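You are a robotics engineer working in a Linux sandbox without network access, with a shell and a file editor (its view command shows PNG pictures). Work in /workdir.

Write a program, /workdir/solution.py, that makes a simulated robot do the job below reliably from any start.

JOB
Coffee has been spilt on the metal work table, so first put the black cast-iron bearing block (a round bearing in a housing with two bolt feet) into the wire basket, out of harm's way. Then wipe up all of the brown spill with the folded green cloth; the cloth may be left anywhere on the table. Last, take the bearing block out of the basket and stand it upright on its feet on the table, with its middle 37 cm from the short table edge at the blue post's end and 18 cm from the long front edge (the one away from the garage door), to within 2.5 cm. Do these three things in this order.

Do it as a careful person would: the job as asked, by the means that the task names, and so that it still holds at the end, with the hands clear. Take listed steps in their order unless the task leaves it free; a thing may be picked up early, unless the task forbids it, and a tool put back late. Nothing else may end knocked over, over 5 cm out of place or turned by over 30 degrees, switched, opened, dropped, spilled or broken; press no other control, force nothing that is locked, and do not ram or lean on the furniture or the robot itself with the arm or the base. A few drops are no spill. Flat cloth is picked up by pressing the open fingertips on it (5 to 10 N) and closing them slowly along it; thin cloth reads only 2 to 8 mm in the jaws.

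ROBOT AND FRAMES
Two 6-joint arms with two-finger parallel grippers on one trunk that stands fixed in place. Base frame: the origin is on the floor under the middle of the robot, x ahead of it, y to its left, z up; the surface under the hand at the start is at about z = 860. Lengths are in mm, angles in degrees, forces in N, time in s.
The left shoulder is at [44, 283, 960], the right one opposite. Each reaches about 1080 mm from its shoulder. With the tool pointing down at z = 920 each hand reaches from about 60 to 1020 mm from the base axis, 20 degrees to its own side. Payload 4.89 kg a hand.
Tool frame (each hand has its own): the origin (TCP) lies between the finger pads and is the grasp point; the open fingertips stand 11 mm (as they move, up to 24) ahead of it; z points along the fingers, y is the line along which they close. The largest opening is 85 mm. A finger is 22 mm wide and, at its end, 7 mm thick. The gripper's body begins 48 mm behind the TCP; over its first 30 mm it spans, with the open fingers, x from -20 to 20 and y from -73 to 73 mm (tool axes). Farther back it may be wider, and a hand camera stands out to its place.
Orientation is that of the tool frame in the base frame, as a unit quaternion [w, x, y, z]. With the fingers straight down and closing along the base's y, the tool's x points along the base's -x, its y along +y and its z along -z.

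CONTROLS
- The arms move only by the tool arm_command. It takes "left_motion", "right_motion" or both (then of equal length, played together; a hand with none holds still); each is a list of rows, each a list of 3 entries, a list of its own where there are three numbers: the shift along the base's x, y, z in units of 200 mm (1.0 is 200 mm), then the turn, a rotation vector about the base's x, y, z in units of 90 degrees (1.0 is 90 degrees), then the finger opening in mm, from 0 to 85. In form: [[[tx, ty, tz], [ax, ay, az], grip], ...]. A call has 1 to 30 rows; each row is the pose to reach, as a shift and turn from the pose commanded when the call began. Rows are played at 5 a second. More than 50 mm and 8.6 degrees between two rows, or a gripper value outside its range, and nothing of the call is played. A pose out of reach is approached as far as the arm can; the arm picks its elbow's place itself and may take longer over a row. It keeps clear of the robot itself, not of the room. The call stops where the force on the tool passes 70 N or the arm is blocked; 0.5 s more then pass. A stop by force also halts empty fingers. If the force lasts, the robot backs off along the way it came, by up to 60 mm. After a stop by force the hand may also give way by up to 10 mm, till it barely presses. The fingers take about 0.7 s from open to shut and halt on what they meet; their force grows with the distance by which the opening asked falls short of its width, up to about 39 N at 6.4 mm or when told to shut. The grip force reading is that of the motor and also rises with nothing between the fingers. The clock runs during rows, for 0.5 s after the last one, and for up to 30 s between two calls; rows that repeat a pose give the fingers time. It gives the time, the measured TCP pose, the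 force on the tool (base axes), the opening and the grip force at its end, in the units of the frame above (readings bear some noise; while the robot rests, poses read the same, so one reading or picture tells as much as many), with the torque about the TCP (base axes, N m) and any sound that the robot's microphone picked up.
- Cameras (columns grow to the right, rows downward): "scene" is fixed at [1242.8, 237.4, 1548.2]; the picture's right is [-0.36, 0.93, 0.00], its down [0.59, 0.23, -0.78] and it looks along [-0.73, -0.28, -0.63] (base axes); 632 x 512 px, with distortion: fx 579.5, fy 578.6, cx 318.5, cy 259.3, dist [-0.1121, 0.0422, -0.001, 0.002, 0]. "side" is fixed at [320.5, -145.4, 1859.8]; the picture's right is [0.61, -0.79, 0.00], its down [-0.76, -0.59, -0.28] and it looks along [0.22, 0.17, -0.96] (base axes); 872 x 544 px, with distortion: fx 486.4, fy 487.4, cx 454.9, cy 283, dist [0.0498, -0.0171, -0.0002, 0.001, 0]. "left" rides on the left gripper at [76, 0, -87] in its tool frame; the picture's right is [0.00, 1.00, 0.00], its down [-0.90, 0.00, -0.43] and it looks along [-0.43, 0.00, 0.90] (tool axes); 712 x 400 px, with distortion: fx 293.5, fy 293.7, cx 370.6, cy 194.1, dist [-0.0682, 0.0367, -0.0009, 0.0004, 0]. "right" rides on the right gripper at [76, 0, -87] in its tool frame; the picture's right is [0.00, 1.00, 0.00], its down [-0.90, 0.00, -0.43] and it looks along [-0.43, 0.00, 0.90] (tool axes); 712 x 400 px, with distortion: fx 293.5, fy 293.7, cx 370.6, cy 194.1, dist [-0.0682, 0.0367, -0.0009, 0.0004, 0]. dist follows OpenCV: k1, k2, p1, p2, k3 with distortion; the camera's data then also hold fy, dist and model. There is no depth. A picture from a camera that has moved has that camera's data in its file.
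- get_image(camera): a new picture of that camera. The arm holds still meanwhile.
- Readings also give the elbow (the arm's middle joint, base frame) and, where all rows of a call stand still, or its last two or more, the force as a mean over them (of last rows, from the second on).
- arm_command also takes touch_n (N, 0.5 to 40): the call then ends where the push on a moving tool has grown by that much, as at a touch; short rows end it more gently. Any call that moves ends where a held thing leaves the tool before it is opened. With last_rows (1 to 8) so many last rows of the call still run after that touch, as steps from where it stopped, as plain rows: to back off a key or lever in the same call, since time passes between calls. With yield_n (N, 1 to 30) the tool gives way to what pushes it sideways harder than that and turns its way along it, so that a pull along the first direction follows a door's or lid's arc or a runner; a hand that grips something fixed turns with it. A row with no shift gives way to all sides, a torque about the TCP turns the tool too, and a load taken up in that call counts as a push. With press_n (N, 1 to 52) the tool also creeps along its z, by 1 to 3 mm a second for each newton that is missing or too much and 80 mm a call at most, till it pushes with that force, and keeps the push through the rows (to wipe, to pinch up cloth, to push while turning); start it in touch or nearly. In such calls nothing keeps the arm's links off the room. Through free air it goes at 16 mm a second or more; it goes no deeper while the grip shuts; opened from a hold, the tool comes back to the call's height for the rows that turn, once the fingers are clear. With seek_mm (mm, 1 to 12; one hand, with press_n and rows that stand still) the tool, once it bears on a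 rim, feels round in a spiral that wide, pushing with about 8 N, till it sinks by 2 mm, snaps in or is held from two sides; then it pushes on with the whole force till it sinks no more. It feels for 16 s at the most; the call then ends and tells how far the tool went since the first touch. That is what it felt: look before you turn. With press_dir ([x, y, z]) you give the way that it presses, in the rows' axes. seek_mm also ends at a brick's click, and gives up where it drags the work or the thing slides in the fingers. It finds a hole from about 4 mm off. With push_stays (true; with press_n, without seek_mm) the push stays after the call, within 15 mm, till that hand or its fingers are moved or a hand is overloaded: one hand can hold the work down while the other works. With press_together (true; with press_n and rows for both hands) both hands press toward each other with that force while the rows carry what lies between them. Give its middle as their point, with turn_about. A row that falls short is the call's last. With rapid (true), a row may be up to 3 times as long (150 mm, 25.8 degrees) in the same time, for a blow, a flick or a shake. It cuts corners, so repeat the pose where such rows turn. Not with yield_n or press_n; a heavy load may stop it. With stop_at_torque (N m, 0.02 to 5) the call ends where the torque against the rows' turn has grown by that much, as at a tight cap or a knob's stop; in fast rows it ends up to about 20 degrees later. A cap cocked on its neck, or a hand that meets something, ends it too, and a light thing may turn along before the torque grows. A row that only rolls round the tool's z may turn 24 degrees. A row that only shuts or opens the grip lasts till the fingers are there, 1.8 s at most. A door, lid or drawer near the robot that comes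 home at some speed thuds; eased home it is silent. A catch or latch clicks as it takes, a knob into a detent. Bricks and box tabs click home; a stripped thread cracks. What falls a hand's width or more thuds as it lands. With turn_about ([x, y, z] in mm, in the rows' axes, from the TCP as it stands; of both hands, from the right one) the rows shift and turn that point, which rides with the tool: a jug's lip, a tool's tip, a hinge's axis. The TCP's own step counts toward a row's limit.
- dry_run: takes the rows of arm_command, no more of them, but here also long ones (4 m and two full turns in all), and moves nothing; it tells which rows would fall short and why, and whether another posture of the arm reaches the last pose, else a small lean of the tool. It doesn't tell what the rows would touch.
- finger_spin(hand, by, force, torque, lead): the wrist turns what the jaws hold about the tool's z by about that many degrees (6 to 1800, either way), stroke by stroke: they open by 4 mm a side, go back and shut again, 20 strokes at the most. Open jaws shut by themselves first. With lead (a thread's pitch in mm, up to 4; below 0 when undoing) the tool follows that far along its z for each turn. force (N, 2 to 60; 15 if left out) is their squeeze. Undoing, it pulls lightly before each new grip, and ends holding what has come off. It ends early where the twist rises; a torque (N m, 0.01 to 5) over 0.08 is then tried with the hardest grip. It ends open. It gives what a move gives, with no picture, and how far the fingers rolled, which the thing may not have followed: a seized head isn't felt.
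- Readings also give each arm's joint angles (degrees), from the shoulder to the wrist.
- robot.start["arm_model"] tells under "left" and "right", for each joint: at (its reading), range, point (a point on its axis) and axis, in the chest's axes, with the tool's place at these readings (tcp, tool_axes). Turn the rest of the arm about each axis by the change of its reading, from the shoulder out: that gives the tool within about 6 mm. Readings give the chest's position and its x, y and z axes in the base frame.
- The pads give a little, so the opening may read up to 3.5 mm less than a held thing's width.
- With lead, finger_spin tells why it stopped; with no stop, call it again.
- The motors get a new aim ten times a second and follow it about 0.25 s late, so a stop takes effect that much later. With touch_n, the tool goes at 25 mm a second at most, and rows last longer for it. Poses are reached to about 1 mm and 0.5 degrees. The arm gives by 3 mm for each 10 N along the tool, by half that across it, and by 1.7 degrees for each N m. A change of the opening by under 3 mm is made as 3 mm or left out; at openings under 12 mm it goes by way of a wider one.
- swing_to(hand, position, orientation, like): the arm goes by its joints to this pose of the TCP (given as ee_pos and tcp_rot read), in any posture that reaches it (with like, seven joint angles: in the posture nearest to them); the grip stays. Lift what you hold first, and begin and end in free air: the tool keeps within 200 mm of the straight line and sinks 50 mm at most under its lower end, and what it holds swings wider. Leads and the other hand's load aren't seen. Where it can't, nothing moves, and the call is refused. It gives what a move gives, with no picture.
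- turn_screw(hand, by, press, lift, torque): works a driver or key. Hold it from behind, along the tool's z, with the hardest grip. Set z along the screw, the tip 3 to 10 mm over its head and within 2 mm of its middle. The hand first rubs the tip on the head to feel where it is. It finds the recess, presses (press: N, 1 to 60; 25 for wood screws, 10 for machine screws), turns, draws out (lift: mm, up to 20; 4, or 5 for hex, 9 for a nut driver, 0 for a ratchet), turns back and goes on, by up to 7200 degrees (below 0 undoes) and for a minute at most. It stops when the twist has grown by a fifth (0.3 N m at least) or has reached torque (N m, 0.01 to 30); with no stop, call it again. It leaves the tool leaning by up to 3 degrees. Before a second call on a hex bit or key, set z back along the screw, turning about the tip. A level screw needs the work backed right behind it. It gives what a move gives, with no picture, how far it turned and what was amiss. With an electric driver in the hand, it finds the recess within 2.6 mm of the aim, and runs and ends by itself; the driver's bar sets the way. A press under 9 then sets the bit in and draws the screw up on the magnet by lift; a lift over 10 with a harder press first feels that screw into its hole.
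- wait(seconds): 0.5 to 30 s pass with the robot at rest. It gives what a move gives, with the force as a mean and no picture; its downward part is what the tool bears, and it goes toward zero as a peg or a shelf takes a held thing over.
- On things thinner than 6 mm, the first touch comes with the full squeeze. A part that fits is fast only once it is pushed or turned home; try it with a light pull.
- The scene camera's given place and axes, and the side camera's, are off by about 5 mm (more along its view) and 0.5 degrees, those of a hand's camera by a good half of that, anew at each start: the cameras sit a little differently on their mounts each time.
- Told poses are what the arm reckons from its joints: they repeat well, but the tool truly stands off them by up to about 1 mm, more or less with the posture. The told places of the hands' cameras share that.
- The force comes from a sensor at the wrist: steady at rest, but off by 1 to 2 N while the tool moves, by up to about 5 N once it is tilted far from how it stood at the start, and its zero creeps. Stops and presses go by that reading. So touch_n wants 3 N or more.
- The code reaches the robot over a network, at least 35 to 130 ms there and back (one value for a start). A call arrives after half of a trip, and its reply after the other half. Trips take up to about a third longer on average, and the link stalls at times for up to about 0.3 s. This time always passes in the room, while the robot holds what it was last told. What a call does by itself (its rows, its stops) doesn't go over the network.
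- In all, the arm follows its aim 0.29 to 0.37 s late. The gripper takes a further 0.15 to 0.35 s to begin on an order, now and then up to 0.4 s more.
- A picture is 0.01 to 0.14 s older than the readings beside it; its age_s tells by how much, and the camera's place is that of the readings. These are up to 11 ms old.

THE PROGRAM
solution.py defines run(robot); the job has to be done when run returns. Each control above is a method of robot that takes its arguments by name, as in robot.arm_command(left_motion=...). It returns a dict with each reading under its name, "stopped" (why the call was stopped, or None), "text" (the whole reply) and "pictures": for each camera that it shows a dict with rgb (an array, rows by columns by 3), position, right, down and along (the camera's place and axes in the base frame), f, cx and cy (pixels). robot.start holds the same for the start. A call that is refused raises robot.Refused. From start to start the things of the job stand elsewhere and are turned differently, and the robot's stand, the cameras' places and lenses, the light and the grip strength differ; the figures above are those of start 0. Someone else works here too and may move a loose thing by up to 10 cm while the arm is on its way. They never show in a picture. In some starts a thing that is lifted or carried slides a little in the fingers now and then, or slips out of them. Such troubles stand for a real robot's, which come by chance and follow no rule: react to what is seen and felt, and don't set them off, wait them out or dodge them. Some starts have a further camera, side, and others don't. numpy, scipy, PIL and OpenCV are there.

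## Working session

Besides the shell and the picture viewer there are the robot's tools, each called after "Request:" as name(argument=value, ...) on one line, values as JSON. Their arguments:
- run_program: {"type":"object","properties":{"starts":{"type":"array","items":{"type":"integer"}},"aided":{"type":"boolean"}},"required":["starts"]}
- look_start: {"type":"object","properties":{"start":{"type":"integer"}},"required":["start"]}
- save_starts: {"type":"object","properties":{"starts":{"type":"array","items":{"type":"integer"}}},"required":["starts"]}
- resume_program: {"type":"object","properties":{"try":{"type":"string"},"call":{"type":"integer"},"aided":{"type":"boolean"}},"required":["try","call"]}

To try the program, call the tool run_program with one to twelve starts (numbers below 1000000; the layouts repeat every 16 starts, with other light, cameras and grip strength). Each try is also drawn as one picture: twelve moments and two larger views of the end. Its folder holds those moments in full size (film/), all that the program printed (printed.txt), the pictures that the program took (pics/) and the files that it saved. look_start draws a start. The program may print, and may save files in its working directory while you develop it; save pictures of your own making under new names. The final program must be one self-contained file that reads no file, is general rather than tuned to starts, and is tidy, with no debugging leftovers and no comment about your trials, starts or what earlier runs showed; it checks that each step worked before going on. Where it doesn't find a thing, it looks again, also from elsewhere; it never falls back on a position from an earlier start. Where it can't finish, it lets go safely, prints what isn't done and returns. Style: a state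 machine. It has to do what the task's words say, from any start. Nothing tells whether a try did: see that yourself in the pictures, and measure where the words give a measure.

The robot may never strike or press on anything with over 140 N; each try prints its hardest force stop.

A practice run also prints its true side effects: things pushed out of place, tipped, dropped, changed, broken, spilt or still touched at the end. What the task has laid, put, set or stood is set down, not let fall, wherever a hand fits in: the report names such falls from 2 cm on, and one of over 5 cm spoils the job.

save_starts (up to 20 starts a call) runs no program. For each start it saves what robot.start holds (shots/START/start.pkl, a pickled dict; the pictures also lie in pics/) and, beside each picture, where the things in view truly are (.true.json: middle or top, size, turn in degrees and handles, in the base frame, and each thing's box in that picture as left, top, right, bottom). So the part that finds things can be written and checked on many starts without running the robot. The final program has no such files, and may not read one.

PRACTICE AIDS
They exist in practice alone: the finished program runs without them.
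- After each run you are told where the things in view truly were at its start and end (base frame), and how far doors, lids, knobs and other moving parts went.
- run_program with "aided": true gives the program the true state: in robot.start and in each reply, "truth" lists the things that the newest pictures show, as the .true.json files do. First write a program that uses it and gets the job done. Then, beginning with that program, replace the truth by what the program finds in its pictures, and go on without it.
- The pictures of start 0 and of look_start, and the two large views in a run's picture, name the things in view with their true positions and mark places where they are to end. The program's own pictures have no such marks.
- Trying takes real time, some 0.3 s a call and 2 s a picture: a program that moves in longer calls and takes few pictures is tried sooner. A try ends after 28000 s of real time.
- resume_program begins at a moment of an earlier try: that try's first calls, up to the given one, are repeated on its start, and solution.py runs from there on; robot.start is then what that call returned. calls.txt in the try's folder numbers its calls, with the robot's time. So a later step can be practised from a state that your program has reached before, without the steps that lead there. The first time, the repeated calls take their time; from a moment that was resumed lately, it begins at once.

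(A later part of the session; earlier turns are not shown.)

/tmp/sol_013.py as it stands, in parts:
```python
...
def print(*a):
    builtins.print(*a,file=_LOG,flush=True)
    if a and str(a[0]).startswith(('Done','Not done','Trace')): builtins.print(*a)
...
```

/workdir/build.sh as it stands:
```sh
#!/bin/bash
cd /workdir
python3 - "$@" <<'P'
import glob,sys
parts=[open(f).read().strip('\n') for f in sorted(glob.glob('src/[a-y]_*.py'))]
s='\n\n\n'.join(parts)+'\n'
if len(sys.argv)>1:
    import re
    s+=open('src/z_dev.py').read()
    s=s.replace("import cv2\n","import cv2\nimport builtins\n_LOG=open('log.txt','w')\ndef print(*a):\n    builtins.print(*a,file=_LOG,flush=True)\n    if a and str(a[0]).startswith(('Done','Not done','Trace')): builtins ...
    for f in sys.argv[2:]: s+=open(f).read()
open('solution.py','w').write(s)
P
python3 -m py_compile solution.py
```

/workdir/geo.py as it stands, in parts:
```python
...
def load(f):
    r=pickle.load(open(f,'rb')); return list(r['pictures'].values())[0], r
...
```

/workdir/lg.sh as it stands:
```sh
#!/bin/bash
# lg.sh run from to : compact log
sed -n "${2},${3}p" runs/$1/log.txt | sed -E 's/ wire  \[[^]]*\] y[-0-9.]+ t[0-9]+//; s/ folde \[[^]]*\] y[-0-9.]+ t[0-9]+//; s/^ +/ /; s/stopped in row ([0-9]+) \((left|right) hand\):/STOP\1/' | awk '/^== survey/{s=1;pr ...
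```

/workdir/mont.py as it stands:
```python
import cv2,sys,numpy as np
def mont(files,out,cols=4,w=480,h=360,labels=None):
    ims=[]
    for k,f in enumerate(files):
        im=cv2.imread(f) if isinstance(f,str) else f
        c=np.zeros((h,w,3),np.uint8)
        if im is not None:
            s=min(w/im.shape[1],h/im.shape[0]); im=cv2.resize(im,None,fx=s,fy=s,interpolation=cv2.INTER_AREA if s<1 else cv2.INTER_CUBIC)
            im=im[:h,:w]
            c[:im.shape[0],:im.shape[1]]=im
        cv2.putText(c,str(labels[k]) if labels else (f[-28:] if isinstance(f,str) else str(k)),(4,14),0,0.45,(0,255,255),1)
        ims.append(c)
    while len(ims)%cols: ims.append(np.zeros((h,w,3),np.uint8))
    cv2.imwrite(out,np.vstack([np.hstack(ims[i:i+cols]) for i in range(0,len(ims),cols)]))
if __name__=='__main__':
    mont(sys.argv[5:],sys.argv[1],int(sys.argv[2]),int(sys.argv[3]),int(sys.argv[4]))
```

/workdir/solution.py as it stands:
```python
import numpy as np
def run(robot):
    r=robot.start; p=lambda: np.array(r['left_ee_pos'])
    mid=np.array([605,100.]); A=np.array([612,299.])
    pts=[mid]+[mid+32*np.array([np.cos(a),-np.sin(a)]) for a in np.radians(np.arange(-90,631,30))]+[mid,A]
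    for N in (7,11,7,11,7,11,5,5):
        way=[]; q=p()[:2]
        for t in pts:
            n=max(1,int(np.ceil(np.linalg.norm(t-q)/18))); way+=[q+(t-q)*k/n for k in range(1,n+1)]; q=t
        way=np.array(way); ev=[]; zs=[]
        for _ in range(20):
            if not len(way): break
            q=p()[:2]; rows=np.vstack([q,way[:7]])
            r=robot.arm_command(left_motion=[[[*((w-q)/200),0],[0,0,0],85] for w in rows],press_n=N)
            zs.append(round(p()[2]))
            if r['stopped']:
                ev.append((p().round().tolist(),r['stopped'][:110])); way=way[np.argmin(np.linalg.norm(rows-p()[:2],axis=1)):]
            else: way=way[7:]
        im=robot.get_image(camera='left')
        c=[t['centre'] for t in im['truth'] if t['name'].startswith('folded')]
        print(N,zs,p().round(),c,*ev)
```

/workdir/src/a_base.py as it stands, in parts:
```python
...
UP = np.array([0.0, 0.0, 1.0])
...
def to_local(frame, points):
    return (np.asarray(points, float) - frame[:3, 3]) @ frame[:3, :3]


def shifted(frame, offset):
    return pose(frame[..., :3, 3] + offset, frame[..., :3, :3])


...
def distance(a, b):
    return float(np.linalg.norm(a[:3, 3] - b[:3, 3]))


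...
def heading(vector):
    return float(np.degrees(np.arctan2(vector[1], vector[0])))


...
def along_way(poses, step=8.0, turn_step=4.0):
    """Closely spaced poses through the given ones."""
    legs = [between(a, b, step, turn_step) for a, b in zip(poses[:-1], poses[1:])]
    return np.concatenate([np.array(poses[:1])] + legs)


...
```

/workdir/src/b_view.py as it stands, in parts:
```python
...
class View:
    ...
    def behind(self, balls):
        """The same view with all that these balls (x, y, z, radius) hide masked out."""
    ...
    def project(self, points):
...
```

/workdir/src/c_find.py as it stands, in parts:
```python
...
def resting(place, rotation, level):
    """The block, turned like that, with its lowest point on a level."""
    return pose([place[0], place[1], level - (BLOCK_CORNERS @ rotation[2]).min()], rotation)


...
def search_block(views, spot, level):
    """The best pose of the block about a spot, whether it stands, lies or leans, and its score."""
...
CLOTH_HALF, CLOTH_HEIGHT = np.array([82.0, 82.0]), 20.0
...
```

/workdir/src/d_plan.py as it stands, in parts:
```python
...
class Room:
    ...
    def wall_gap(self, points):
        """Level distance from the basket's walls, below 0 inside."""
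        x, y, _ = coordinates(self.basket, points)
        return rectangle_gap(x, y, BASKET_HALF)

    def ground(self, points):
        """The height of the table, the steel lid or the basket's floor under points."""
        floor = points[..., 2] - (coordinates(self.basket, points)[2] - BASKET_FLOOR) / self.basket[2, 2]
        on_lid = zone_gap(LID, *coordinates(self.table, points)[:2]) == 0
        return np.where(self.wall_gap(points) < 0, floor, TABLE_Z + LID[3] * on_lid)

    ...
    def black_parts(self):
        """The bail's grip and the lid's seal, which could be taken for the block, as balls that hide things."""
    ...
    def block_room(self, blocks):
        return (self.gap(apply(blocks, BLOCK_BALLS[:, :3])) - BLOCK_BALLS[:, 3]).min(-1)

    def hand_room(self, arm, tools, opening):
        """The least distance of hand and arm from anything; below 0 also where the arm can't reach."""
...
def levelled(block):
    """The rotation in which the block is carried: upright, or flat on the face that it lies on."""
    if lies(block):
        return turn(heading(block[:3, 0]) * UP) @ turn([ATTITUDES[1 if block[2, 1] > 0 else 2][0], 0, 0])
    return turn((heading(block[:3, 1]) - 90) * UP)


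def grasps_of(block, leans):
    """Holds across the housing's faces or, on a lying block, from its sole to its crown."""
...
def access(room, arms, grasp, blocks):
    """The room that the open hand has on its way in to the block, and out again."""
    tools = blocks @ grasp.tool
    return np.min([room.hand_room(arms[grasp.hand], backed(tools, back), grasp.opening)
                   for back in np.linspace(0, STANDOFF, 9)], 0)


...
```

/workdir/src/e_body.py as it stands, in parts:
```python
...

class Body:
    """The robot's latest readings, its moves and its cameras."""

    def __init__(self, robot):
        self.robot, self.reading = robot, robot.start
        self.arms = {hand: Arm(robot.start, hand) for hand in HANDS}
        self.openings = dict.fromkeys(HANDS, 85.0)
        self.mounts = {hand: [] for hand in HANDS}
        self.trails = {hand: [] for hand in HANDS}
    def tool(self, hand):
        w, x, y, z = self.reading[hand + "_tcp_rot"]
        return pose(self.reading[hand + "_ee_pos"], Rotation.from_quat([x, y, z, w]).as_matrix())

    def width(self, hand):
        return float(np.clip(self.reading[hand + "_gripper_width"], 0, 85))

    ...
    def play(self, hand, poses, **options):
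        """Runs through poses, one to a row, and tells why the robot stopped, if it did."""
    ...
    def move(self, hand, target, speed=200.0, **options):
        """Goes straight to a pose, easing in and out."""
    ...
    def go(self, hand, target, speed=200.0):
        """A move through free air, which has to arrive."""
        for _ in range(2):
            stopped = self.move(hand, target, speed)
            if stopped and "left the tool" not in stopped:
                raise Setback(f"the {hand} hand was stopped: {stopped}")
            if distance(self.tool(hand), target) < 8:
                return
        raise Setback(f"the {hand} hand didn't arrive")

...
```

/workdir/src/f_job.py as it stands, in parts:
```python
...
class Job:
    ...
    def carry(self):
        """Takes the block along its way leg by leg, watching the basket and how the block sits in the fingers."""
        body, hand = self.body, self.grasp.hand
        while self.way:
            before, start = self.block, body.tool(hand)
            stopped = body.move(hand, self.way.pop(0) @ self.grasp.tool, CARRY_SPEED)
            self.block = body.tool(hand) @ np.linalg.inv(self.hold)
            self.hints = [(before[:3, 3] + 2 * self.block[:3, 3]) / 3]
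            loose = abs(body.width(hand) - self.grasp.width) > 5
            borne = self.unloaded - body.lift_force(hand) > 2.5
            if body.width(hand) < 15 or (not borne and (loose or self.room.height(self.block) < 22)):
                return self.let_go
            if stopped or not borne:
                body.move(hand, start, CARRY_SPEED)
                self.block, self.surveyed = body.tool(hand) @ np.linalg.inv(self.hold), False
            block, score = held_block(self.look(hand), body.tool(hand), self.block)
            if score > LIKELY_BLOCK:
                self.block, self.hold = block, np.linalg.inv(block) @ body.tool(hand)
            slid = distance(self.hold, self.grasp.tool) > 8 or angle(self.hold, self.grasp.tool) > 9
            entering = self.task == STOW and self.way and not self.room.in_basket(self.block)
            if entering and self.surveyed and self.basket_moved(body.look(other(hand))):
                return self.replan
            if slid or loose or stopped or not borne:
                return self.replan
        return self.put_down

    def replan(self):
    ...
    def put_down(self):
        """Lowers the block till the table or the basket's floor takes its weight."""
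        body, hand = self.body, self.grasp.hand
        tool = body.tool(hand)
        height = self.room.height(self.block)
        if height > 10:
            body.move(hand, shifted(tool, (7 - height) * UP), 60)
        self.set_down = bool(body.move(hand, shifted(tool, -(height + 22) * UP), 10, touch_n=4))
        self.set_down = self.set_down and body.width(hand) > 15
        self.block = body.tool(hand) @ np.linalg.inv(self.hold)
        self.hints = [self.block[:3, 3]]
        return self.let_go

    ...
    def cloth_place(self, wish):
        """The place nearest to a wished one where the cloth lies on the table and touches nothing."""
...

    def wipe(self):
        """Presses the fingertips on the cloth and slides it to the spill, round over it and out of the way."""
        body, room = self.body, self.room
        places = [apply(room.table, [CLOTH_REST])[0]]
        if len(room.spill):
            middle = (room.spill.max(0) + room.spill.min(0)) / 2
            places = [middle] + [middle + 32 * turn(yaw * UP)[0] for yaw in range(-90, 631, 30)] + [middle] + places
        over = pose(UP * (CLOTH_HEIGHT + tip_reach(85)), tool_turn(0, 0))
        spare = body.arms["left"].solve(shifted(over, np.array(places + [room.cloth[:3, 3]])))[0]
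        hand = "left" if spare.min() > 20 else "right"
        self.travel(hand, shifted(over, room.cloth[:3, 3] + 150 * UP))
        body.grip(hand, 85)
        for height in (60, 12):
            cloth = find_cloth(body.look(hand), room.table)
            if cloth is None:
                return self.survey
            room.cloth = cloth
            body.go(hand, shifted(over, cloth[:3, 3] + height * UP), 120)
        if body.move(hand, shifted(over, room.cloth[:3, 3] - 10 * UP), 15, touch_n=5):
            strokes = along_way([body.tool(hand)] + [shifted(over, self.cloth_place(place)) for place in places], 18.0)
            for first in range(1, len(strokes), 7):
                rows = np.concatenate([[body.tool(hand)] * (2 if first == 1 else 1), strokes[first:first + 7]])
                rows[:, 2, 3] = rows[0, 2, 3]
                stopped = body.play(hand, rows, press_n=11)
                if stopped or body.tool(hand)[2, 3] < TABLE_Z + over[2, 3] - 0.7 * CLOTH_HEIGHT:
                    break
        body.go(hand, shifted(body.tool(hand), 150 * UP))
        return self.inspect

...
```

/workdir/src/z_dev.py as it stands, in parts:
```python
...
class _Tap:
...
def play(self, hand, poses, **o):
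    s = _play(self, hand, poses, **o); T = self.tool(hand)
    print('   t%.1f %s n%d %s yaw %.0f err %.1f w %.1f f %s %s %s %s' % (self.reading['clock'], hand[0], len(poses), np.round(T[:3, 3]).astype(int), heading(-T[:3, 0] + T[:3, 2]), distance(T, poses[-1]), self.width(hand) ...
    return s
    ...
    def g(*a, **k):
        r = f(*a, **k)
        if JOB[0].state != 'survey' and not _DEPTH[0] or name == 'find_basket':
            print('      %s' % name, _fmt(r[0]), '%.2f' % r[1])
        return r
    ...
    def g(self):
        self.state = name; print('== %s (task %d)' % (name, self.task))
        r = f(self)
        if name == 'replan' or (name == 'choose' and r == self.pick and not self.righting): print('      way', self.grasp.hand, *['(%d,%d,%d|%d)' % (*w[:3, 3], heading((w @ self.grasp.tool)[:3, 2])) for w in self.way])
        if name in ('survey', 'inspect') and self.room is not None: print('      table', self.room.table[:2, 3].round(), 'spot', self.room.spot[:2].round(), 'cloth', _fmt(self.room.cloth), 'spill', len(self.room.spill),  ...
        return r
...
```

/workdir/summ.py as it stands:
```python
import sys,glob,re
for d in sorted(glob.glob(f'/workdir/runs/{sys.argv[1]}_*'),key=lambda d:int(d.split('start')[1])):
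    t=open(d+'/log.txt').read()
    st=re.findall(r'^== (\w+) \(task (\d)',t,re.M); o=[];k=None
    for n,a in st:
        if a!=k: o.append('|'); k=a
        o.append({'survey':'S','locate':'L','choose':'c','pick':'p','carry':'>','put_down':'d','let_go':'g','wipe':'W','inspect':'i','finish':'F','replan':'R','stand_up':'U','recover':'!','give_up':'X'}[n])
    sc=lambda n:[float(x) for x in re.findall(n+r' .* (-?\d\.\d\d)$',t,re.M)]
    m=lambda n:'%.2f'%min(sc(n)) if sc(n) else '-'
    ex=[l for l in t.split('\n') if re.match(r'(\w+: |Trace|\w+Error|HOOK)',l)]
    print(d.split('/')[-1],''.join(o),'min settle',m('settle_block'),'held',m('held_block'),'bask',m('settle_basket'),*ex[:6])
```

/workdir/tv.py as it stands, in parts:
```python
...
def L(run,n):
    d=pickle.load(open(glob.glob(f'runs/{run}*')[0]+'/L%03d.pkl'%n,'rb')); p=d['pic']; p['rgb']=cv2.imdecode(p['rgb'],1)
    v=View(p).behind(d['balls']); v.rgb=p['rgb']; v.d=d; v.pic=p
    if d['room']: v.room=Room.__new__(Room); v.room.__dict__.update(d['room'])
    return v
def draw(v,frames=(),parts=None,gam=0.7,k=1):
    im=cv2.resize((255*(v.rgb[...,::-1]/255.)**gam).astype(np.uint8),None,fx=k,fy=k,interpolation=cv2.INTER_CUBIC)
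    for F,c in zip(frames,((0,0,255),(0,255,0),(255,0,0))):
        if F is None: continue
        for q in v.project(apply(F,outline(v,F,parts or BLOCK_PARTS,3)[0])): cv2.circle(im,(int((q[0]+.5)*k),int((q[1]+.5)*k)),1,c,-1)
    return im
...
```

```bash
cd /workdir
cat > edit.py <<'P'
def sub(f,a,b,n=1):
    s=open(f).read(); assert s.count(a)>=1,(f,a); assert n!=1 or s.count(a)==1,(f,a,s.count(a)); open(f,'w').write(s.replace(a,b))
def cut(f,a,b,new):
    s=open(f).read(); i=s.index(a); j=s.index(b,i); open(f,'w').write(s[:i]+new+s[j:])
F='src/f_job.py'; C='src/c_find.py'; D='src/d_plan.py'; E='src/e_body.py'; A='src/a_base.py'; B='src/b_view.py'; Z='src/z_dev.py'
P
python3 - <<'P'
exec(open('/workdir/edit.py').read())
cut(F,'''            strokes = along_way([body.tool(hand)] + [shifted(over, self.cloth_place''','''        body.go(hand, shifted(body.tool(hand), 150 * UP))''','''            self.slide_cloth(hand, [shifted(over, self.cloth_place(place)) for place in places])
''')
sub(F,'''    def wipe(self):''','''    def slide_cloth(self, hand, corners):
        """Runs through poses with the fingertips pressed down, for as long as they stay on the cloth."""
        body = self.body
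        strokes = along_way([body.tool(hand)] + corners, 18.0)
        for _ in range(len(strokes)):
            rows = np.concatenate([[body.tool(hand)], strokes[1:8]])
            rows[:, 2, 3] = rows[0, 2, 3]
            stopped = body.play(hand, rows, press_n=9)
            strokes = strokes[np.argmin([distance(row, body.tool(hand)) for row in rows]) if stopped else 7:]
            slid_off = body.tool(hand)[2, 3] < corners[0][2, 3] - 0.7 * CLOTH_HEIGHT
            if len(strokes) < 2 or slid_off or bumped(stopped):
                return

    def wipe(self):''')
sub(E,'''            if stopped and "left the tool" not in stopped:''','''            if bumped(stopped):''')
sub(E,'''class Body:''','''def bumped(stopped):
    """Whether a move was stopped for another reason than a thing coming away from the fingers."""
    return bool(stopped) and "left the tool" not in stopped


class Body:''')
sub(Z,"(s or '')[:40]","(s or '')[:(40 if 'touch_n' in o else 110)]")
P
./build.sh dev; n=$(grep -n "== choose" runs/013_start0/log.txt | head -1 | cut -d: -f1); ./lg.sh 013_start0 $n $((n+50)) | cut -c1-130 | sed -n 13,44p;  n=$(grep -n "== carry" runs/013_start56/log.txt | head -1 | cut -d: -f1); echo; ./lg.sh 013_start56 $n $((n+40)) | cut -c1-130 | head -36
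```

```text
== carry (task 0)
 t67.9 l n3 [874  14 913] yaw -92 err 0.7 w 31.2 f [-0.9, 0.0, -6.0]   
 look 8 left black [877, 8, 908] y-93.0 t1
 held_block [879   8 907] yaw 87 tilt 1 roll 1 0.69
 look 9 right black [878, 8, 908] y-93.0 t1
 t70.9 l n8 [807  32 914] yaw -122 err 0.7 w 31.2 f [-0.3, -0.3, -5.4]   
 look 10 left black [807, 25, 909] y-123.0 t0
 held_block [808  24 908] yaw 58 tilt 0 roll 0 0.82
 look 11 right black [807, 25, 909] y-123.0 t0
 t73.6 l n7 [713  11 913] yaw -122 err 0.5 w 31.2 f [-0.7, -0.6, -5.8]   
 look 12 left black [714, 4, 908] y-123.0 t0
 held_block [714   3 908] yaw 58 tilt 1 roll -0 0.88
 look 13 right black [714, 4, 908] y-123.0 t0
 t76.5 l n8 [666 -83 913] yaw -92 err 0.5 w 31.2 f [-0.5, 0.1, -5.5]   
 look 14 left black [670, -89, 908] y-92.0 t0
 held_block [671 -90 907] yaw 88 tilt 1 roll 0 0.82
 look 15 right black [670, -89, 908] y-92.0 t0
 t79.2 l n7 [ 649 -152  994] yaw -92 err 0.7 w 31.2 f [-0.8, -0.2, -5.7]   
 look 16 left black [653, -158, 988] y-92.0 t0
 held_block [ 654 -159  988] yaw 88 tilt 0 roll 0 0.87
 look 17 right black [653, -158, 988] y-92.0 t0
 t83.1 l n13 [ 562 -239  994] yaw -152 err 0.8 w 31.2 f [-0.6, -0.8, -5.5]   
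 look 18 left black [562, -243, 983] y-152.0 t5
 held_block [ 563 -244  983] yaw 28 tilt 6 roll 0 0.82
 t85.5 l n6 [ 551 -274  927] yaw -137 err 0.6 w 31.2 f [-0.8, -0.6, -4.9]   
 look 19 left black [555, -276, 910] y-137.0 t3
 held_block [ 555 -277  909] yaw 42 tilt 6 roll -0 0.62
== replan (task 0)
 way left (581,-272,988|-136) (667,-220,988|-91) (672,-169,921|-91) (658,-107,907|-91)
== carry (task 0)
 t88.6 l n6 [ 576 -270 1005] yaw -137 err 0.4 w 31.2 f [-1.1, -0.8, -6.1]   
 look 20 left black [581, -271, 989] y-137.0 t4

== carry (task 0)
 t66.0 l n3 [853 -14 913] yaw -90 err 0.6 w 31.3 f [0.6, -1.4, -5.0]   
 look 8 left black [858, -16, 908] y-90.0 t1
 held_block [857 -19 906] yaw 90 tilt 2 roll 0 0.78
 look 9 right black [858, -16, 908] y-90.0 t1
 t71.3 l n22 [694 -73 913] yaw 15 err 0.2 w 31.3 f [-2.1, -2.1, -4.9]   
 look 10 left black [695, -68, 902] y15.0 t3
 held_block [696 -69 900] yaw -165 tilt 1 roll 0 0.92
 look 11 right black [695, -68, 902] y15.0 t3
 t73.7 l n6 [630 -88 914] yaw 1 err 0.9 w 31.3 f [-1.9, -2.2, -4.6]   
 look 12 left black [629, -84, 900] y0.0 t4
 held_block [629 -84 899] yaw -180 tilt 3 roll 0 0.91
 look 13 right black [629, -84, 900] y0.0 t4
== replan (task 0)
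 way left (634,-84,907|0) (570,-100,907|-14)
== carry (task 0)
 t75.9 l n3 [636 -88 921] yaw 1 err 1.0 w 31.3 f [-2.1, -2.6, -4.7]   
 look 14 left black [635, -83, 908] y0.0 t0
 held_block [634 -84 907] yaw -180 tilt 0 roll -0 0.95
 look 15 right black [635, -83, 909] y0.0 t0
 t78.1 l n6 [ 571 -105  922] yaw -15 err 0.7 w 31.3 f [-1.3, -2.1, -4.9]   
 look 16 left black [571, -100, 910] y-15.0 t1
 held_block [ 571 -101  908] yaw 165 tilt 0 roll 0 0.95
== put_down (task 0)
 t79.5 l n3 [ 572 -105  914] yaw -15 err 0.5 w 31.3 f [-1.6, -2.6, -4.7]   
 t81.5 l n15 [ 572 -105  906] yaw -15 err 21.5 w 31.3 f [-1.9, -2.2, -5.0] {'touch_n': 4} STOP7 the force  
== let_go (task 0)
 t83.9 l n6 [ 572 -105  906] yaw -15 err 0.1 w 47.9 f [-1.7, -2.2, 1.1]   
 t86.3 l n9 [ 495  -86 1009] yaw -15 err 0.5 w 47.9 f [-1.5, -2.5, 1.4]   
 look 17 left black [572, -100, 893] y-15.0 t0
 settle_block [ 571 -101  892] yaw 165 tilt 0 roll -0 0.93
== choose (task 0)
 way right (570,-100,907|-14) (538,-100,907|-59) (538,-100,965|-74) (522,-116,988|-74) (522,-164,988|-74) (539,-228,988|-29) (571,
== pick (task 0)
 t92.5 l n16 [ 488  370 1292] yaw -80 err 1.2 w 47.9 f [0.3, -1.5, 1.1]   
 t96.4 r n16 [483 -82 998] yaw -15 err 0.8 w 85.0 f [3.0, 0.4, 0.2]   
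```

```bash
cd /workdir && python3 - <<'P'
exec(open('/workdir/edit.py').read())
sub(F,'''            if slid or loose or stopped or not borne:
                return self.replan
        return self.put_down
''','''            if stopped or not borne or ((slid or loose) and (self.way or not self.can_put_down())):
                return self.replan
        return self.put_down

    def touchdown(self):
        """The tool's pose when the block, held as it is now, rests level on what is under it."""
        centre = self.block[:3, 3]
        return resting(centre, levelled(self.block), self.ground(centre)) @ self.hold

    def can_put_down(self):
        return self.room.hand_room(self.body.arms[self.grasp.hand], self.touchdown()[None], self.grasp.opening)[0] > 0
''')
cut(F,'''        tool = body.tool(hand)
        height = self.room.height(self.block)''','''        self.set_down = self.set_down and body.width(hand) > 15''','''        rest = self.touchdown()
        body.move(hand, shifted(rest, 7 * UP), 60)
        self.set_down = bool(body.move(hand, shifted(rest, -22 * UP), 10, touch_n=4))
''')
P
cat > hook_drop.py <<'P'

def HOOK(j):
    rng = np.random.default_rng(int(j.robot.start['pictures']['scene']['rgb'].astype(int).sum()) % 100000)
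    task = (STOW, STAND)[rng.integers(2)]; g0 = rng.uniform(-60, 55); done = []
    inner = Body.play
    def play(self, hand, poses, **o):
        if not done and j.state == 'carry' and j.task == task and not o and j.hold is not None:
            B = np.array(poses) @ np.linalg.inv(j.hold); g = j.room.wall_gap(B[:, :3, 3])
            ok = (B[:, 2, 3] > 970) & ((g < g0) if task == STOW else (g > g0))
            if ok.any():
                k = int(np.argmax(ok)); done.append(1); print('HOOK drop task %d gap %.0f' % (task, g[k]))
                if k: inner(self, hand, poses[:k])
                self.openings[hand] = 48.0; inner(self, hand, [poses[k]] * 4)
                self.openings[hand] = 0.0; inner(self, hand, [poses[k]] * 5)
                return 'the held thing left the tool'
        return inner(self, hand, poses, **o)
    Body.play = play
P
./build.sh dev hook_drop.py
```

```text
(no output)
```

Request:
run_program(starts=[64,65,66,67,68,70,71,74], aided=true)

```text
start 64: the program ran to its end; ended at 830 s after 258 calls; force stops 1, the hardest at 70 N; side effects: pillow block tipped; pillow block was dropped, not set down; picture: runs/016_start64/film.png
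truly, at the start (base frame, mm): black pillow block bearing middle [873.0, 13.0, 893.0], turned -90.0 degrees; wire parts basket top [549.0, -279.0, 874.0], turned -167.0 degrees; folded cleaning cloth middle [631.0, 254.0, 870.0], turned 94.0 degrees; table front strip top [575.0, -420.0, 860.0], turned -90.0 degrees; wire parts basket middle [549.0, -279.0, 960.0], turned -167.0 degrees; split coupling cover middle [860.0, 276.0, 892.0], turned -90.0 degrees; dark v-belt sheave middle [855.0, 152.0, 872.0], turned -90.0 degrees; bearing inner ring middle [871.0, 13.0, 892.0], turned to 0.0 degrees (shut 0.0, open 360.0); polished stepped shaft middle [922.0, 126.0, 873.0], turned -90.0 degrees
truly, at the end (base frame, mm): black pillow block bearing middle [519.0, -218.0, 895.0], turned -90.0 degrees; wire parts basket top [551.0, -277.0, 874.0], turned -168.0 degrees; folded cleaning cloth middle [616.0, 255.0, 870.0], turned 94.0 degrees; table front strip top [575.0, -420.0, 860.0], turned -90.0 degrees
truly, parts that move: bearing inner ring turns from 0 (shut) to 360 (open) degrees: 0 at the start, -1.7 to 0.2 on the way, -1.7 at the end; long puller jaw turns from -4 (shut) to 45 (open) degrees: -0 at the start, -0 to -0 on the way, -0 at the end; short puller jaw turns from -4 (shut) to 45 (open) degrees: -0 at the start, -0 to -0 on the way, -0 at the end; puller forcing screw turns from 0 (shut) to 6912 (open) degrees: 1440 at the start, 1440 to 1440 on the way, 1440 at the end; puller screw point slides from 0 (shut) to 24 (open) mm: 5 at the start, 5 to 5 on the way, 5 at the end
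Not done: stand the bearing block on its spot

start 65: the program ran to its end; ended at 799 s after 258 calls; force stops 0; side effects: pillow block tipped; pillow block was dropped, not set down; picture: runs/016_start65/film.png
truly, at the start (base frame, mm): black pillow block bearing middle [855.0, 14.0, 893.0], turned -90.0 degrees; wire parts basket top [570.0, -260.0, 874.0], turned 0.0 degrees; folded cleaning cloth middle [592.0, 235.0, 870.0], turned 128.0 degrees; table front strip top [575.0, -420.0, 860.0], turned -90.0 degrees; wire parts basket middle [570.0, -260.0, 960.0], turned 0.0 degrees; steel spur gear middle [775.0, -555.0, 874.0], turned -90.0 degrees; split coupling cover middle [860.0, 276.0, 892.0], turned -90.0 degrees; dark v-belt sheave middle [855.0, 152.0, 872.0], turned -90.0 degrees; scrubbing brush middle [865.0, -565.0, 877.0], turned -8.0 degrees; bearing inner ring middle [853.0, 14.0, 892.0], turned to 0.0 degrees (shut 0.0, open 360.0); stainless tank lid middle [1000.0, -282.0, 891.0], turned -90.0 degrees; set-screw shaft collar middle [750.0, -630.0, 867.0], turned -90.0 degrees
truly, at the end (base frame, mm): black pillow block bearing middle [534.0, -225.0, 895.0], turned -29.0 degrees; wire parts basket top [568.0, -260.0, 874.0], turned 1.0 degrees; folded cleaning cloth middle [618.0, 270.0, 870.0], turned 126.0 degrees; table front strip top [575.0, -420.0, 860.0], turned -90.0 degrees
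truly, parts that move: bearing inner ring turns from 0 (shut) to 360 (open) degrees: 0 at the start, -18.1 to 8.5 on the way, -18.1 at the end; long puller jaw turns from -4 (shut) to 45 (open) degrees: -0 at the start, -0 to -0 on the way, -0 at the end; short puller jaw turns from -4 (shut) to 45 (open) degrees: -0 at the start, -0 to -0 on the way, -0 at the end; puller forcing screw turns from 0 (shut) to 6912 (open) degrees: 1440 at the start, 1440 to 1440 on the way, 1440 at the end; puller screw point slides from 0 (shut) to 24 (open) mm: 5 at the start, 5 to 5 on the way, 5 at the end
Not done: stand the bearing block on its spot

start 66: the program ran to its end; ended at 790 s after 264 calls; force stops 0; side effects: pillow block was dropped, not set down; picture: runs/016_start66/film.png
truly, at the start (base frame, mm): black pillow block bearing middle [923.0, 63.0, 893.0], turned -90.0 degrees; wire parts basket top [620.0, -210.0, 874.0], turned 0.0 degrees; folded cleaning cloth middle [665.0, 301.0, 870.0], turned -14.0 degrees; table front strip top [625.0, -370.0, 860.0], turned -90.0 degrees; wire parts basket middle [620.0, -210.0, 960.0], turned 0.0 degrees; split coupling cover middle [910.0, 326.0, 892.0], turned -90.0 degrees; dark v-belt sheave middle [905.0, 202.0, 872.0], turned -90.0 degrees
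truly, at the end (base frame, mm): black pillow block bearing middle [579.0, -181.0, 907.0], turned -90.0 degrees; wire parts basket top [620.0, -210.0, 874.0], turned 0.0 degrees; folded cleaning cloth middle [667.0, 314.0, 870.0], turned -15.0 degrees; table front strip top [625.0, -370.0, 860.0], turned -90.0 degrees
truly, parts that move: bearing inner ring turns from 0 (shut) to 360 (open) degrees: 0 at the start, -2.5 to 0.6 on the way, -2.5 at the end; long puller jaw turns from -4 (shut) to 45 (open) degrees: -0 at the start, -0 to -0 on the way, -0 at the end; short puller jaw turns from -4 (shut) to 45 (open) degrees: -0 at the start, -0 to -0 on the way, -0 at the end; puller forcing screw turns from 0 (shut) to 6912 (open) degrees: 1440 at the start, 1440 to 1440 on the way, 1440 at the end; puller screw point slides from 0 (shut) to 24 (open) mm: 5 at the start, 5 to 5 on the way, 5 at the end
Not done: stand the bearing block on its spot

start 67: the program ran to its end; ended at 893 s after 317 calls; force stops 2, the hardest at 70 N; side effects: pillow block was dropped, not set down; picture: runs/016_start67/film.png
truly, at the start (base frame, mm): black pillow block bearing middle [923.0, 13.0, 893.0], turned -90.0 degrees; wire parts basket top [601.0, -245.0, 874.0], turned -63.0 degrees; folded cleaning cloth middle [711.0, 227.0, 870.0], turned 143.0 degrees; table front strip top [625.0, -420.0, 860.0], turned -90.0 degrees; wire parts basket middle [601.0, -245.0, 960.0], turned -63.0 degrees
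truly, at the end (base frame, mm): black pillow block bearing middle [656.0, -86.0, 893.0], turned -18.0 degrees; wire parts basket top [601.0, -246.0, 874.0], turned -63.0 degrees; folded cleaning cloth middle [669.0, 254.0, 870.0], turned 143.0 degrees; table front strip top [625.0, -420.0, 860.0], turned -90.0 degrees
truly, parts that move: bearing inner ring turns from 0 (shut) to 360 (open) degrees: 0 at the start, -0.1 to 36.1 on the way, 36.1 at the end; long puller jaw turns from -4 (shut) to 45 (open) degrees: -0 at the start, -0 to -0 on the way, -0 at the end; short puller jaw turns from -4 (shut) to 45 (open) degrees: -0 at the start, -0 to -0 on the way, -0 at the end; puller forcing screw turns from 0 (shut) to 6912 (open) degrees: 1440 at the start, 1440 to 1440 on the way, 1440 at the end; puller screw point slides from 0 (shut) to 24 (open) mm: 5 at the start, 5 to 5 on the way, 5 at the end
Not done: stand the bearing block on its spot

start 68: the program ran to its end; ended at 737 s after 247 calls; force stops 0; side effects: pillow block was dropped, not set down; picture: runs/016_start68/film.png
truly, at the start (base frame, mm): black pillow block bearing middle [807.0, -18.0, 893.0], turned -90.0 degrees; wire parts basket top [506.0, -307.0, 874.0], turned -85.0 degrees; folded cleaning cloth middle [577.0, 215.0, 870.0], turned -77.0 degrees; table front strip top [525.0, -470.0, 860.0], turned -90.0 degrees; wire parts basket middle [506.0, -307.0, 960.0], turned -85.0 degrees; split coupling cover middle [810.0, 226.0, 892.0], turned -90.0 degrees; dark v-belt sheave middle [805.0, 102.0, 872.0], turned -90.0 degrees; bearing inner ring middle [805.0, -18.0, 892.0], turned to 0.0 degrees (shut 0.0, open 360.0); polished stepped shaft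 middle [872.0, 76.0, 873.0], turned -90.0 degrees
truly, at the end (base frame, mm): black pillow block bearing middle [510.0, -262.0, 905.0], turned -175.0 degrees; wire parts basket top [505.0, -305.0, 874.0], turned -85.0 degrees; folded cleaning cloth middle [568.0, 220.0, 870.0], turned -79.0 degrees; table front strip top [525.0, -470.0, 860.0], turned -90.0 degrees
truly, parts that move: bearing inner ring turns from 0 (shut) to 360 (open) degrees: 0 at the start, -0.4 to 0 on the way, -0 at the end; long puller jaw turns from -4 (shut) to 45 (open) degrees: -0 at the start, -0 to -0 on the way, -0 at the end; short puller jaw turns from -4 (shut) to 45 (open) degrees: -0 at the start, -0 to -0 on the way, -0 at the end; puller forcing screw turns from 0 (shut) to 6912 (open) degrees: 1440 at the start, 1440 to 1440 on the way, 1440 at the end; puller screw point slides from 0 (shut) to 24 (open) mm: 5 at the start, 5 to 5 on the way, 5 at the end
Not done: stand the bearing block on its spot

start 70: the program ran to its end; ended at 1656 s after 767 calls; force stops 0; side effects: pillow block tipped; picture: runs/016_start70/film.png
truly, at the start (base frame, mm): black pillow block bearing middle [923.0, 13.0, 893.0], turned -90.0 degrees; wire parts basket top [590.0, -239.0, 868.0], turned 94.0 degrees; folded cleaning cloth middle [715.0, 227.0, 870.0], turned -16.0 degrees; table front strip top [625.0, -420.0, 860.0], turned -90.0 degrees; wire parts basket middle [586.0, -239.0, 954.0], turned 94.0 degrees
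truly, at the end (base frame, mm): black pillow block bearing middle [649.0, -31.0, 881.0], turned -131.0 degrees; wire parts basket top [591.0, -240.0, 868.0], turned 94.0 degrees; folded cleaning cloth middle [664.0, 264.0, 870.0], turned -16.0 degrees; table front strip top [625.0, -420.0, 860.0], turned -90.0 degrees
truly, parts that move: bearing inner ring turns from 0 (shut) to 360 (open) degrees: 0 at the start, -96.1 to 9 on the way, 4.4 at the end; long puller jaw turns from -4 (shut) to 45 (open) degrees: -0 at the start, -0 to -0 on the way, -0 at the end; short puller jaw turns from -4 (shut) to 45 (open) degrees: -0 at the start, -0 to -0 on the way, -0 at the end; puller forcing screw turns from 0 (shut) to 6912 (open) degrees: 1440 at the start, 1440 to 1440 on the way, 1440 at the end; puller screw point slides from 0 (shut) to 24 (open) mm: 5 at the start, 5 to 5 on the way, 5 at the end
Not done: stand the bearing block on its spot

start 71: the program ran to its end; ended at 698 s after 194 calls; force stops 0; side effects: pillow block tipped; pillow block was dropped, not set down; folded cloth was laid on the spill, not wiped over it; picture: runs/016_start71/film.png
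truly, at the start (base frame, mm): black pillow block bearing middle [873.0, 63.0, 893.0], turned -90.0 degrees; wire parts basket top [541.0, -201.0, 874.0], turned -24.0 degrees; folded cleaning cloth middle [567.0, 279.0, 870.0], turned 130.0 degrees; table front strip top [575.0, -370.0, 860.0], turned -90.0 degrees; wire parts basket middle [541.0, -201.0, 960.0], turned -24.0 degrees; dark v-belt sheave middle [855.0, 202.0, 872.0], turned -90.0 degrees; split coupling cover middle [860.0, 326.0, 892.0], turned -90.0 degrees
truly, at the end (base frame, mm): black pillow block bearing middle [561.0, -19.0, 881.0], turned -29.0 degrees; wire parts basket top [540.0, -207.0, 874.0], turned -23.0 degrees; folded cleaning cloth middle [567.0, 279.0, 870.0], turned 130.0 degrees; table front strip top [575.0, -370.0, 860.0], turned -90.0 degrees
truly, parts that move: bearing inner ring turns from 0 (shut) to 360 (open) degrees: 0 at the start, -4.5 to 0.3 on the way, -4.5 at the end; long puller jaw turns from -4 (shut) to 45 (open) degrees: -0 at the start, -0 to -0 on the way, -0 at the end; short puller jaw turns from -4 (shut) to 45 (open) degrees: -0 at the start, -0 to -0 on the way, -0 at the end; puller forcing screw turns from 0 (shut) to 6912 (open) degrees: 1440 at the start, 1440 to 1440 on the way, 1440 at the end; puller screw point slides from 0 (shut) to 24 (open) mm: 5 at the start, 5 to 5 on the way, 5 at the end
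Not done: put the bearing block into the basket; wipe up the spill; stand the bearing block on its spot

start 74: the program ran to its end; ended at 717 s after 197 calls; force stops 0; side effects: pillow block was dropped, not set down; folded cloth was laid on the spill, not wiped over it; picture: runs/016_start74/film.png
truly, at the start (base frame, mm): black pillow block bearing middle [870.0, 30.0, 893.0], turned -90.0 degrees; wire parts basket top [552.0, -259.0, 874.0], turned 172.0 degrees; folded cleaning cloth middle [613.0, 234.0, 870.0], turned -59.0 degrees; table front strip top [575.0, -420.0, 860.0], turned -90.0 degrees; wire parts basket middle [552.0, -259.0, 960.0], turned 172.0 degrees; split coupling cover middle [860.0, 276.0, 892.0], turned -90.0 degrees; dark v-belt sheave middle [855.0, 152.0, 872.0], turned -90.0 degrees
truly, at the end (base frame, mm): black pillow block bearing middle [671.0, -134.0, 905.0], turned -53.0 degrees; wire parts basket top [551.0, -260.0, 874.0], turned 172.0 degrees; folded cleaning cloth middle [613.0, 234.0, 870.0], turned -59.0 degrees; table front strip top [575.0, -420.0, 860.0], turned -90.0 degrees
truly, parts that move: bearing inner ring turns from 0 (shut) to 360 (open) degrees: 0 at the start, -3.1 to 0.3 on the way, -3.1 at the end; long puller jaw turns from -4 (shut) to 45 (open) degrees: -0 at the start, -0 to -0 on the way, -0 at the end; short puller jaw turns from -4 (shut) to 45 (open) degrees: -0 at the start, -0 to -0 on the way, -0 at the end; puller forcing screw turns from 0 (shut) to 6912 (open) degrees: 1440 at the start, 1440 to 1440 on the way, 1440 at the end; puller screw point slides from 0 (shut) to 24 (open) mm: 5 at the start, 5 to 5 on the way, 5 at the end
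Not done: put the bearing block into the basket; wipe up the spill; stand the bearing block on its spot
```

```bash
cd /workdir
python3 summ.py 016 | sed -E 's/(choose: found no way to move the block ?)+/NOWAY /g' | cut -c1-330; for s in 64 65 66 67 68 70 71 74; do echo "## $s"; n=$(grep -n "HOOK" runs/016_start$s/log.txt | head -1 | cut -d: -f1); ./lg.sh 016_start$s $n $((n+90)) | grep -v "^ t[0-9]" | grep -v "== \|table" | awk '!/search_block/ || $NF>0.6' | head -9 | cut -c1-120; done
```

```text
016_start64 |SLcp>gSLc|WiWi|Lc!SLc!SLc!SLc!SLc!SLc!SLc!SLc!SLc!SLc!SLcX min settle 0.16 held 0.73 bask - HOOK drop task 0 gap -19 NOWAY 
016_start65 |SLcp>gLcp>gSLc|Wi|Lc!SLc!SLc!SLc!SLc!SLc!SLc!SLc!SLc!SLc!SLcX min settle 0.34 held 0.74 bask - HOOK drop task 0 gap -43 NOWAY 
016_start66 |SLcp>dgc|Wi|Lcp>gSLc!SLc!SLc!SLc!SLc!SLc!SLc!SLc!SLc!SLc!SLcX min settle 0.28 held 0.67 bask - HOOK drop task 2 gap -0 NOWAY 
016_start67 |SLcpcp>gLcp>gSLcp>dgc|WiWiWi|Lcp>gSLc!SLc!SLc!SLc!SLc!SLc!SLc!SLc!SLc!SLc!SLcX min settle 0.65 held 0.54 bask - HOOK drop task 2 gap 36 NOWAY 
016_start68 |SLcp>gSSLLc|Wi|Lc!SLc!SSLc!SLc!SSLc!SLc!SSLc!SLc!SX min settle 0.37 held 0.77 bask - HOOK drop task 0 gap -22 NOWAY 
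016_start70 |SLcpcp>dgc|Wi|Lcp>gSLcp>R>R>R>R>gSLcp>R>dgcp>gSLcp>dgcpUgLcp>dgcpUgLcp>dgcpUgL!SLcp>dgcpUgSLcp>dgcpUgLcp>dgcpUgLcp>dgcpUgLcp>gLcpUgLcpcpcp>dgcpUgLcp>dgcpUgLcp>dgcpUgLcp>dgcpUgLcp>dgcpUgLcp>gLcpUgLcpUgLcp>dgcpUgLX min settle -0.02 held 0.33 bask - HOOK drop task 2 gap 11 locate: the right hand didn't arrive
016_start71 |SLcp>gSLc!SLc!SLc!SLc!SLc!SLc!SLc!SLc!SLc!SLc!SLcX min settle 0.50 held 0.74 bask - HOOK drop task 0 gap 51 NOWAY 
016_start74 |SLcp>gSLc!SLc!SLc!SLc!SLc!SLc!SLc!SLc!SLc!SLc!SLcX min settle 0.58 held 0.85 bask - HOOK drop task 0 gap 24 NOWAY 
## 64
HOOK drop task 0 gap -19
 look 18 left black [519, -218, 895] y-90.0 t80
 settle_block [ 580 -196  906] yaw -126 tilt 1 roll -1 0.16
 find_basket [ 550 -279  860] yaw 102 tilt 0 roll 0 0.83
 look 23 right black [519, -218, 895] y-90.0 t80
 search_block [ 524 -217  894] yaw 90 tilt 84 roll -83 0.74
 look 24 right black [519, -218, 895] y-90.0 t80
 search_block [ 523 -217  895] yaw 90 tilt 79 roll -79 0.76
 look 25 left black [519, -218, 895] y-90.0 t80
## 65
HOOK drop task 0 gap -43
 look 28 right black [534, -225, 895] y-29.0 t80
 settle_block [ 527 -200  908] yaw 151 tilt 1 roll 1 0.34
 find_basket [ 568 -260  858] yaw 90 tilt 0 roll 0 0.78
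 look 33 left black [534, -225, 895] y-29.0 t80
 search_block [ 540 -224  894] yaw 152 tilt 81 roll -81 0.71
 look 34 left black [534, -225, 895] y-29.0 t80
 search_block [ 539 -224  893] yaw 151 tilt 81 roll -81 0.67
 look 35 left black [534, -225, 895] y-29.0 t80
## 66
HOOK drop task 2 gap -0
 look 38 left black [579, -181, 907] y-90.0 t0
 settle_block [ 561 -100  908] yaw 127 tilt 0 roll -0 0.28
 find_basket [ 618 -208  857] yaw 89 tilt 1 roll 1 0.71
 look 43 left black [579, -181, 907] y-90.0 t0
 search_block [ 578 -180  904] yaw 90 tilt 0 roll -0 0.80
 look 44 left black [579, -181, 907] y-90.0 t0
 search_block [ 579 -181  904] yaw 89 tilt 0 roll -0 0.79
choose: found no way to move the block
## 67
HOOK drop task 2 gap 36
 look 58 left black [656, -86, 893] y-18.0 t0
 settle_block [656 -86 893] yaw 161 tilt 1 roll 0 0.81
 find_basket [ 601 -241  859] yaw 26 tilt 1 roll 1 0.77
 look 63 left black [656, -86, 893] y-18.0 t0
 search_block [656 -86 892] yaw 161 tilt 0 roll -0 0.76
 look 64 left black [656, -86, 893] y-18.0 t0
 search_block [656 -86 892] yaw 161 tilt 0 roll -0 0.80
choose: found no way to move the block
## 68
HOOK drop task 0 gap -22
 look 16 left black [510, -262, 905] y-175.0 t5
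 settle_block [ 547 -239  907] yaw -133 tilt 1 roll 0 0.37
 find_basket [ 506 -295  860] yaw 6 tilt 3 roll -1 0.46
 find_basket [ 509 -299  857] yaw 5 tilt 2 roll 1 0.60
 look 25 right black [510, -262, 905] y-175.0 t5
 look 26 right black [510, -262, 905] y-175.0 t5
 search_block [ 511 -260  906] yaw -179 tilt 2 roll 1 0.66
 look 27 right black [510, -262, 905] y-175.0 t5
## 70
HOOK drop task 2 gap 11
 look 66 left black [542, -67, 881] y-152.0 t80
 settle_block [ 600 -143  893] yaw 15 tilt 0 roll 0 -0.02
 find_basket [ 590 -240  855] yaw 5 tilt 3 roll -0 0.86
 look 71 right black [542, -67, 881] y-152.0 t80
 search_block [543 -68 881] yaw 28 tilt 81 roll -81 0.78
 look 72 right black [542, -67, 881] y-152.0 t80
 search_block [543 -69 881] yaw 28 tilt 81 roll -81 0.82
 way left (544,-66,895|-155) (572,-16,895|-125)
## 71
HOOK drop task 0 gap 51
 look 14 left black [561, -19, 881] y-29.0 t80
 settle_block [548  -4 892] yaw 113 tilt 0 roll 0 0.50
 find_basket [ 540 -207  857] yaw 67 tilt 0 roll 0 0.71
 look 19 left black [561, -19, 881] y-29.0 t80
 search_block [565 -17 881] yaw 151 tilt 81 roll -81 0.78
 look 20 left black [561, -19, 881] y-29.0 t80
 search_block [563 -17 881] yaw 151 tilt 81 roll -81 0.73
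choose: found no way to move the block
## 74
HOOK drop task 0 gap 24
 look 12 right black [671, -134, 905] y-53.0 t15
 settle_block [ 682 -136  893] yaw 130 tilt 1 roll -1 0.58
 find_basket [ 551 -261  860] yaw 82 tilt 0 roll -0 0.78
 look 17 left black [671, -134, 905] y-53.0 t15
 search_block [ 673 -138  893] yaw 124 tilt 4 roll -4 0.64
 look 18 left black [671, -134, 905] y-53.0 t15
 search_block [ 673 -138  894] yaw 123 tilt 4 roll -4 0.65
choose: found no way to move the block
```

```bash
cd /workdir && cat > cases.py <<'P'
exec(open('tv.py').read())
import os
def case(run,n):
    """Job with room and fitted block from looks n-1,n of a run."""
    s=int(run.split('start')[1]); st=pickle.load(open(f'shots/{s%16}/start.pkl','rb'))
    class R: start=st; Refused=KeyError
    j=Job(R); V=[L(run,k) for k in (n-1,n)]; j.room=V[1].room; j.surveyed=True; j.set_down=False
    t=np.array(V[1].d['truth']['black']['centre'],float); j.V=V
    j.block,sc=search_block([v.behind(j.room.black_parts()) for v in V],t,j.ground(t)); j.task=STOW if len(j.room.spill) else STAND
    return j
CASES={64:24,65:34,66:44,67:64,68:27,70:72,71:20,74:18}
if __name__=='__main__':
    ims=[]
    for s,n in CASES.items():
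        j=case('016_start%d'%s,n); b=j.block; r=j.room; v=j.V[1]
        print(s,'in basket frame',to_local(r.basket,b[:3,3]).round(),'yaw',round(heading(b[:3,0])-heading(r.basket[:3,0]))%360,'up',b[2,:3].round(2),'table',to_local(r.table,b[:3,3]).round(),'block_room %.0f'%r.block_room(b[None])[0])
        print('    ',[(g.hand[0],int(access(r,j.body.arms,g,b[None])[0])) for g in grasps_of(b,(52,40,25,10,-15,-40))])
        im=draw(v,[b]); c=v.project(b[:3,3]).astype(int); x=np.clip(c[0]-170,0,712-340); y=np.clip(c[1]-140,0,400-280)
        ims.append(im[y:y+280,x:x+340])
    cv2.imwrite('v/a.png',np.vstack([np.hstack(ims[:4]),np.hstack(ims[4:])]))
P
python3 cases.py
```

```text
64 in basket frame [66. 13. 35.] yaw 348 up [ 0.   -0.99  0.16] table [  83. -581.   34.] block_room -2
     [('r', -14), ('r', -15), ('r', -20), ('r', -25), ('r', -41), ('r', -29), ('r', -17), ('r', -29), ('r', -44), ('r', -39), ('r', -22), ('r', -15), ('l', -14), ('l', -15), ('l', -20), ('l', -25), ('l', -50), ('l', -50), ('l', -50), ('l', -50), ('l', -50), ('l', -50), ('l', -22), ('l', -15)]
65 in basket frame [36. 29. 34.] yaw 60 up [ 0.   -0.99  0.16] table [  97. -588.   33.] block_room 6
     [('r', -14), ('r', -7), ('r', 1), ('r', -18), ('r', -29), ('r', -18), ('r', -16), ('r', -16), ('r', -20), ('r', -39), ('r', -9), ('r', -7), ('l', -14), ('l', -7), ('l', 1), ('l', -18), ('l', -50), ('l', -50), ('l', -50), ('l', -50), ('l', -50), ('l', -50), ('l', -50), ('l', -7)]
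66 in basket frame [27. 40. 46.] yaw 0 up [0. 0. 1.] table [  90. -598.   44.] block_room 20
     [('r', -11), ('r', -14), ('r', -11), ('r', -16), ('r', -20), ('r', -9), ('r', -21), ('r', -9), ('r', -15), ('r', -18), ('r', -16), ('r', -14), ('l', -11), ('l', -14), ('l', -11), ('l', -16), ('l', -50), ('l', -50), ('l', -50), ('l', -50), ('l', -50), ('l', -18), ('l', -16), ('l', -14)]
67 in basket frame [119. 115.  32.] yaw 135 up [ 0. -0.  1.] table [ 165. -454.   32.] block_room 5
     [('r', -6), ('r', -6), ('r', -9), ('r', -15), ('r', -13), ('r', -50), ('r', -50), ('r', -50), ('r', -10), ('r', -13), ('r', -13), ('r', -6), ('l', -6), ('l', -6), ('l', -9), ('l', -15), ('l', -50), ('l', -50), ('l', -50), ('l', -50), ('l', -50), ('l', -50), ('l', -50), ('l', -50)]
68 in basket frame [ 6. 38. 49.] yaw 359 up [ 0.04 -0.08  1.  ] table [ 119. -575.   47.] block_room 22
     [('r', -50), ('r', -50), ('r', -50), ('r', -50), ('r', -50), ('r', -50), ('r', -50), ('r', -50), ('r', -11), ('r', -16), ('r', -16), ('r', -13), ('l', -50), ('l', -50), ('l', -50), ('l', -17), ('l', -17), ('l', -14), ('l', -14), ('l', -15), ('l', -11), ('l', -16), ('l', -16), ('l', -50)]
70 in basket frame [-32. 174.  29.] yaw 24 up [-0.   -0.99  0.15] table [  51. -435.   21.] block_room 34
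     [('r', -50), ('r', -50), ('r', -50), ('r', -50), ('r', -50), ('r', -50), ('r', -50), ('r', -7), ('r', 0), ('r', 5), ('r', 12), ('r', 20), ('l', 23), ('l', 20), ('l', 15), ('l', 11), ('l', 3), ('l', -7), ('l', -12), ('l', -7), ('l', 0), ('l', 5), ('l', 12), ('l', 20)]
71 in basket frame [184.  54.  22.] yaw 84 up [ 0.   -0.99  0.15] table [ 121. -431.   21.] block_room 26
     [('r', -4), ('r', -6), ('r', -4), ('r', -2), ('r', -4), ('r', -13), ('r', -15), ('r', -13), ('r', -6), ('r', -3), ('r', -3), ('r', -6), ('l', -4), ('l', -6), ('l', -4), ('l', -2), ('l', -4), ('l', -50), ('l', -50), ('l', -50), ('l', -50), ('l', -50), ('l', -50), ('l', -50)]
74 in basket frame [ 138. -103.   34.] yaw 41 up [-0.02 -0.07  1.  ] table [ 233. -500.   34.] block_room -3
     [('r', -15), ('r', -27), ('r', -13), ('r', -12), ('r', -11), ('r', -15), ('r', -14), ('r', -15), ('r', -11), ('r', -12), ('r', -10), ('r', -27), ('l', -14), ('l', -13), ('l', -13), ('l', -12), ('l', -50), ('l', -50), ('l', -50), ('l', -50), ('l', -50), ('l', -50), ('l', -10), ('l', -13)]
```

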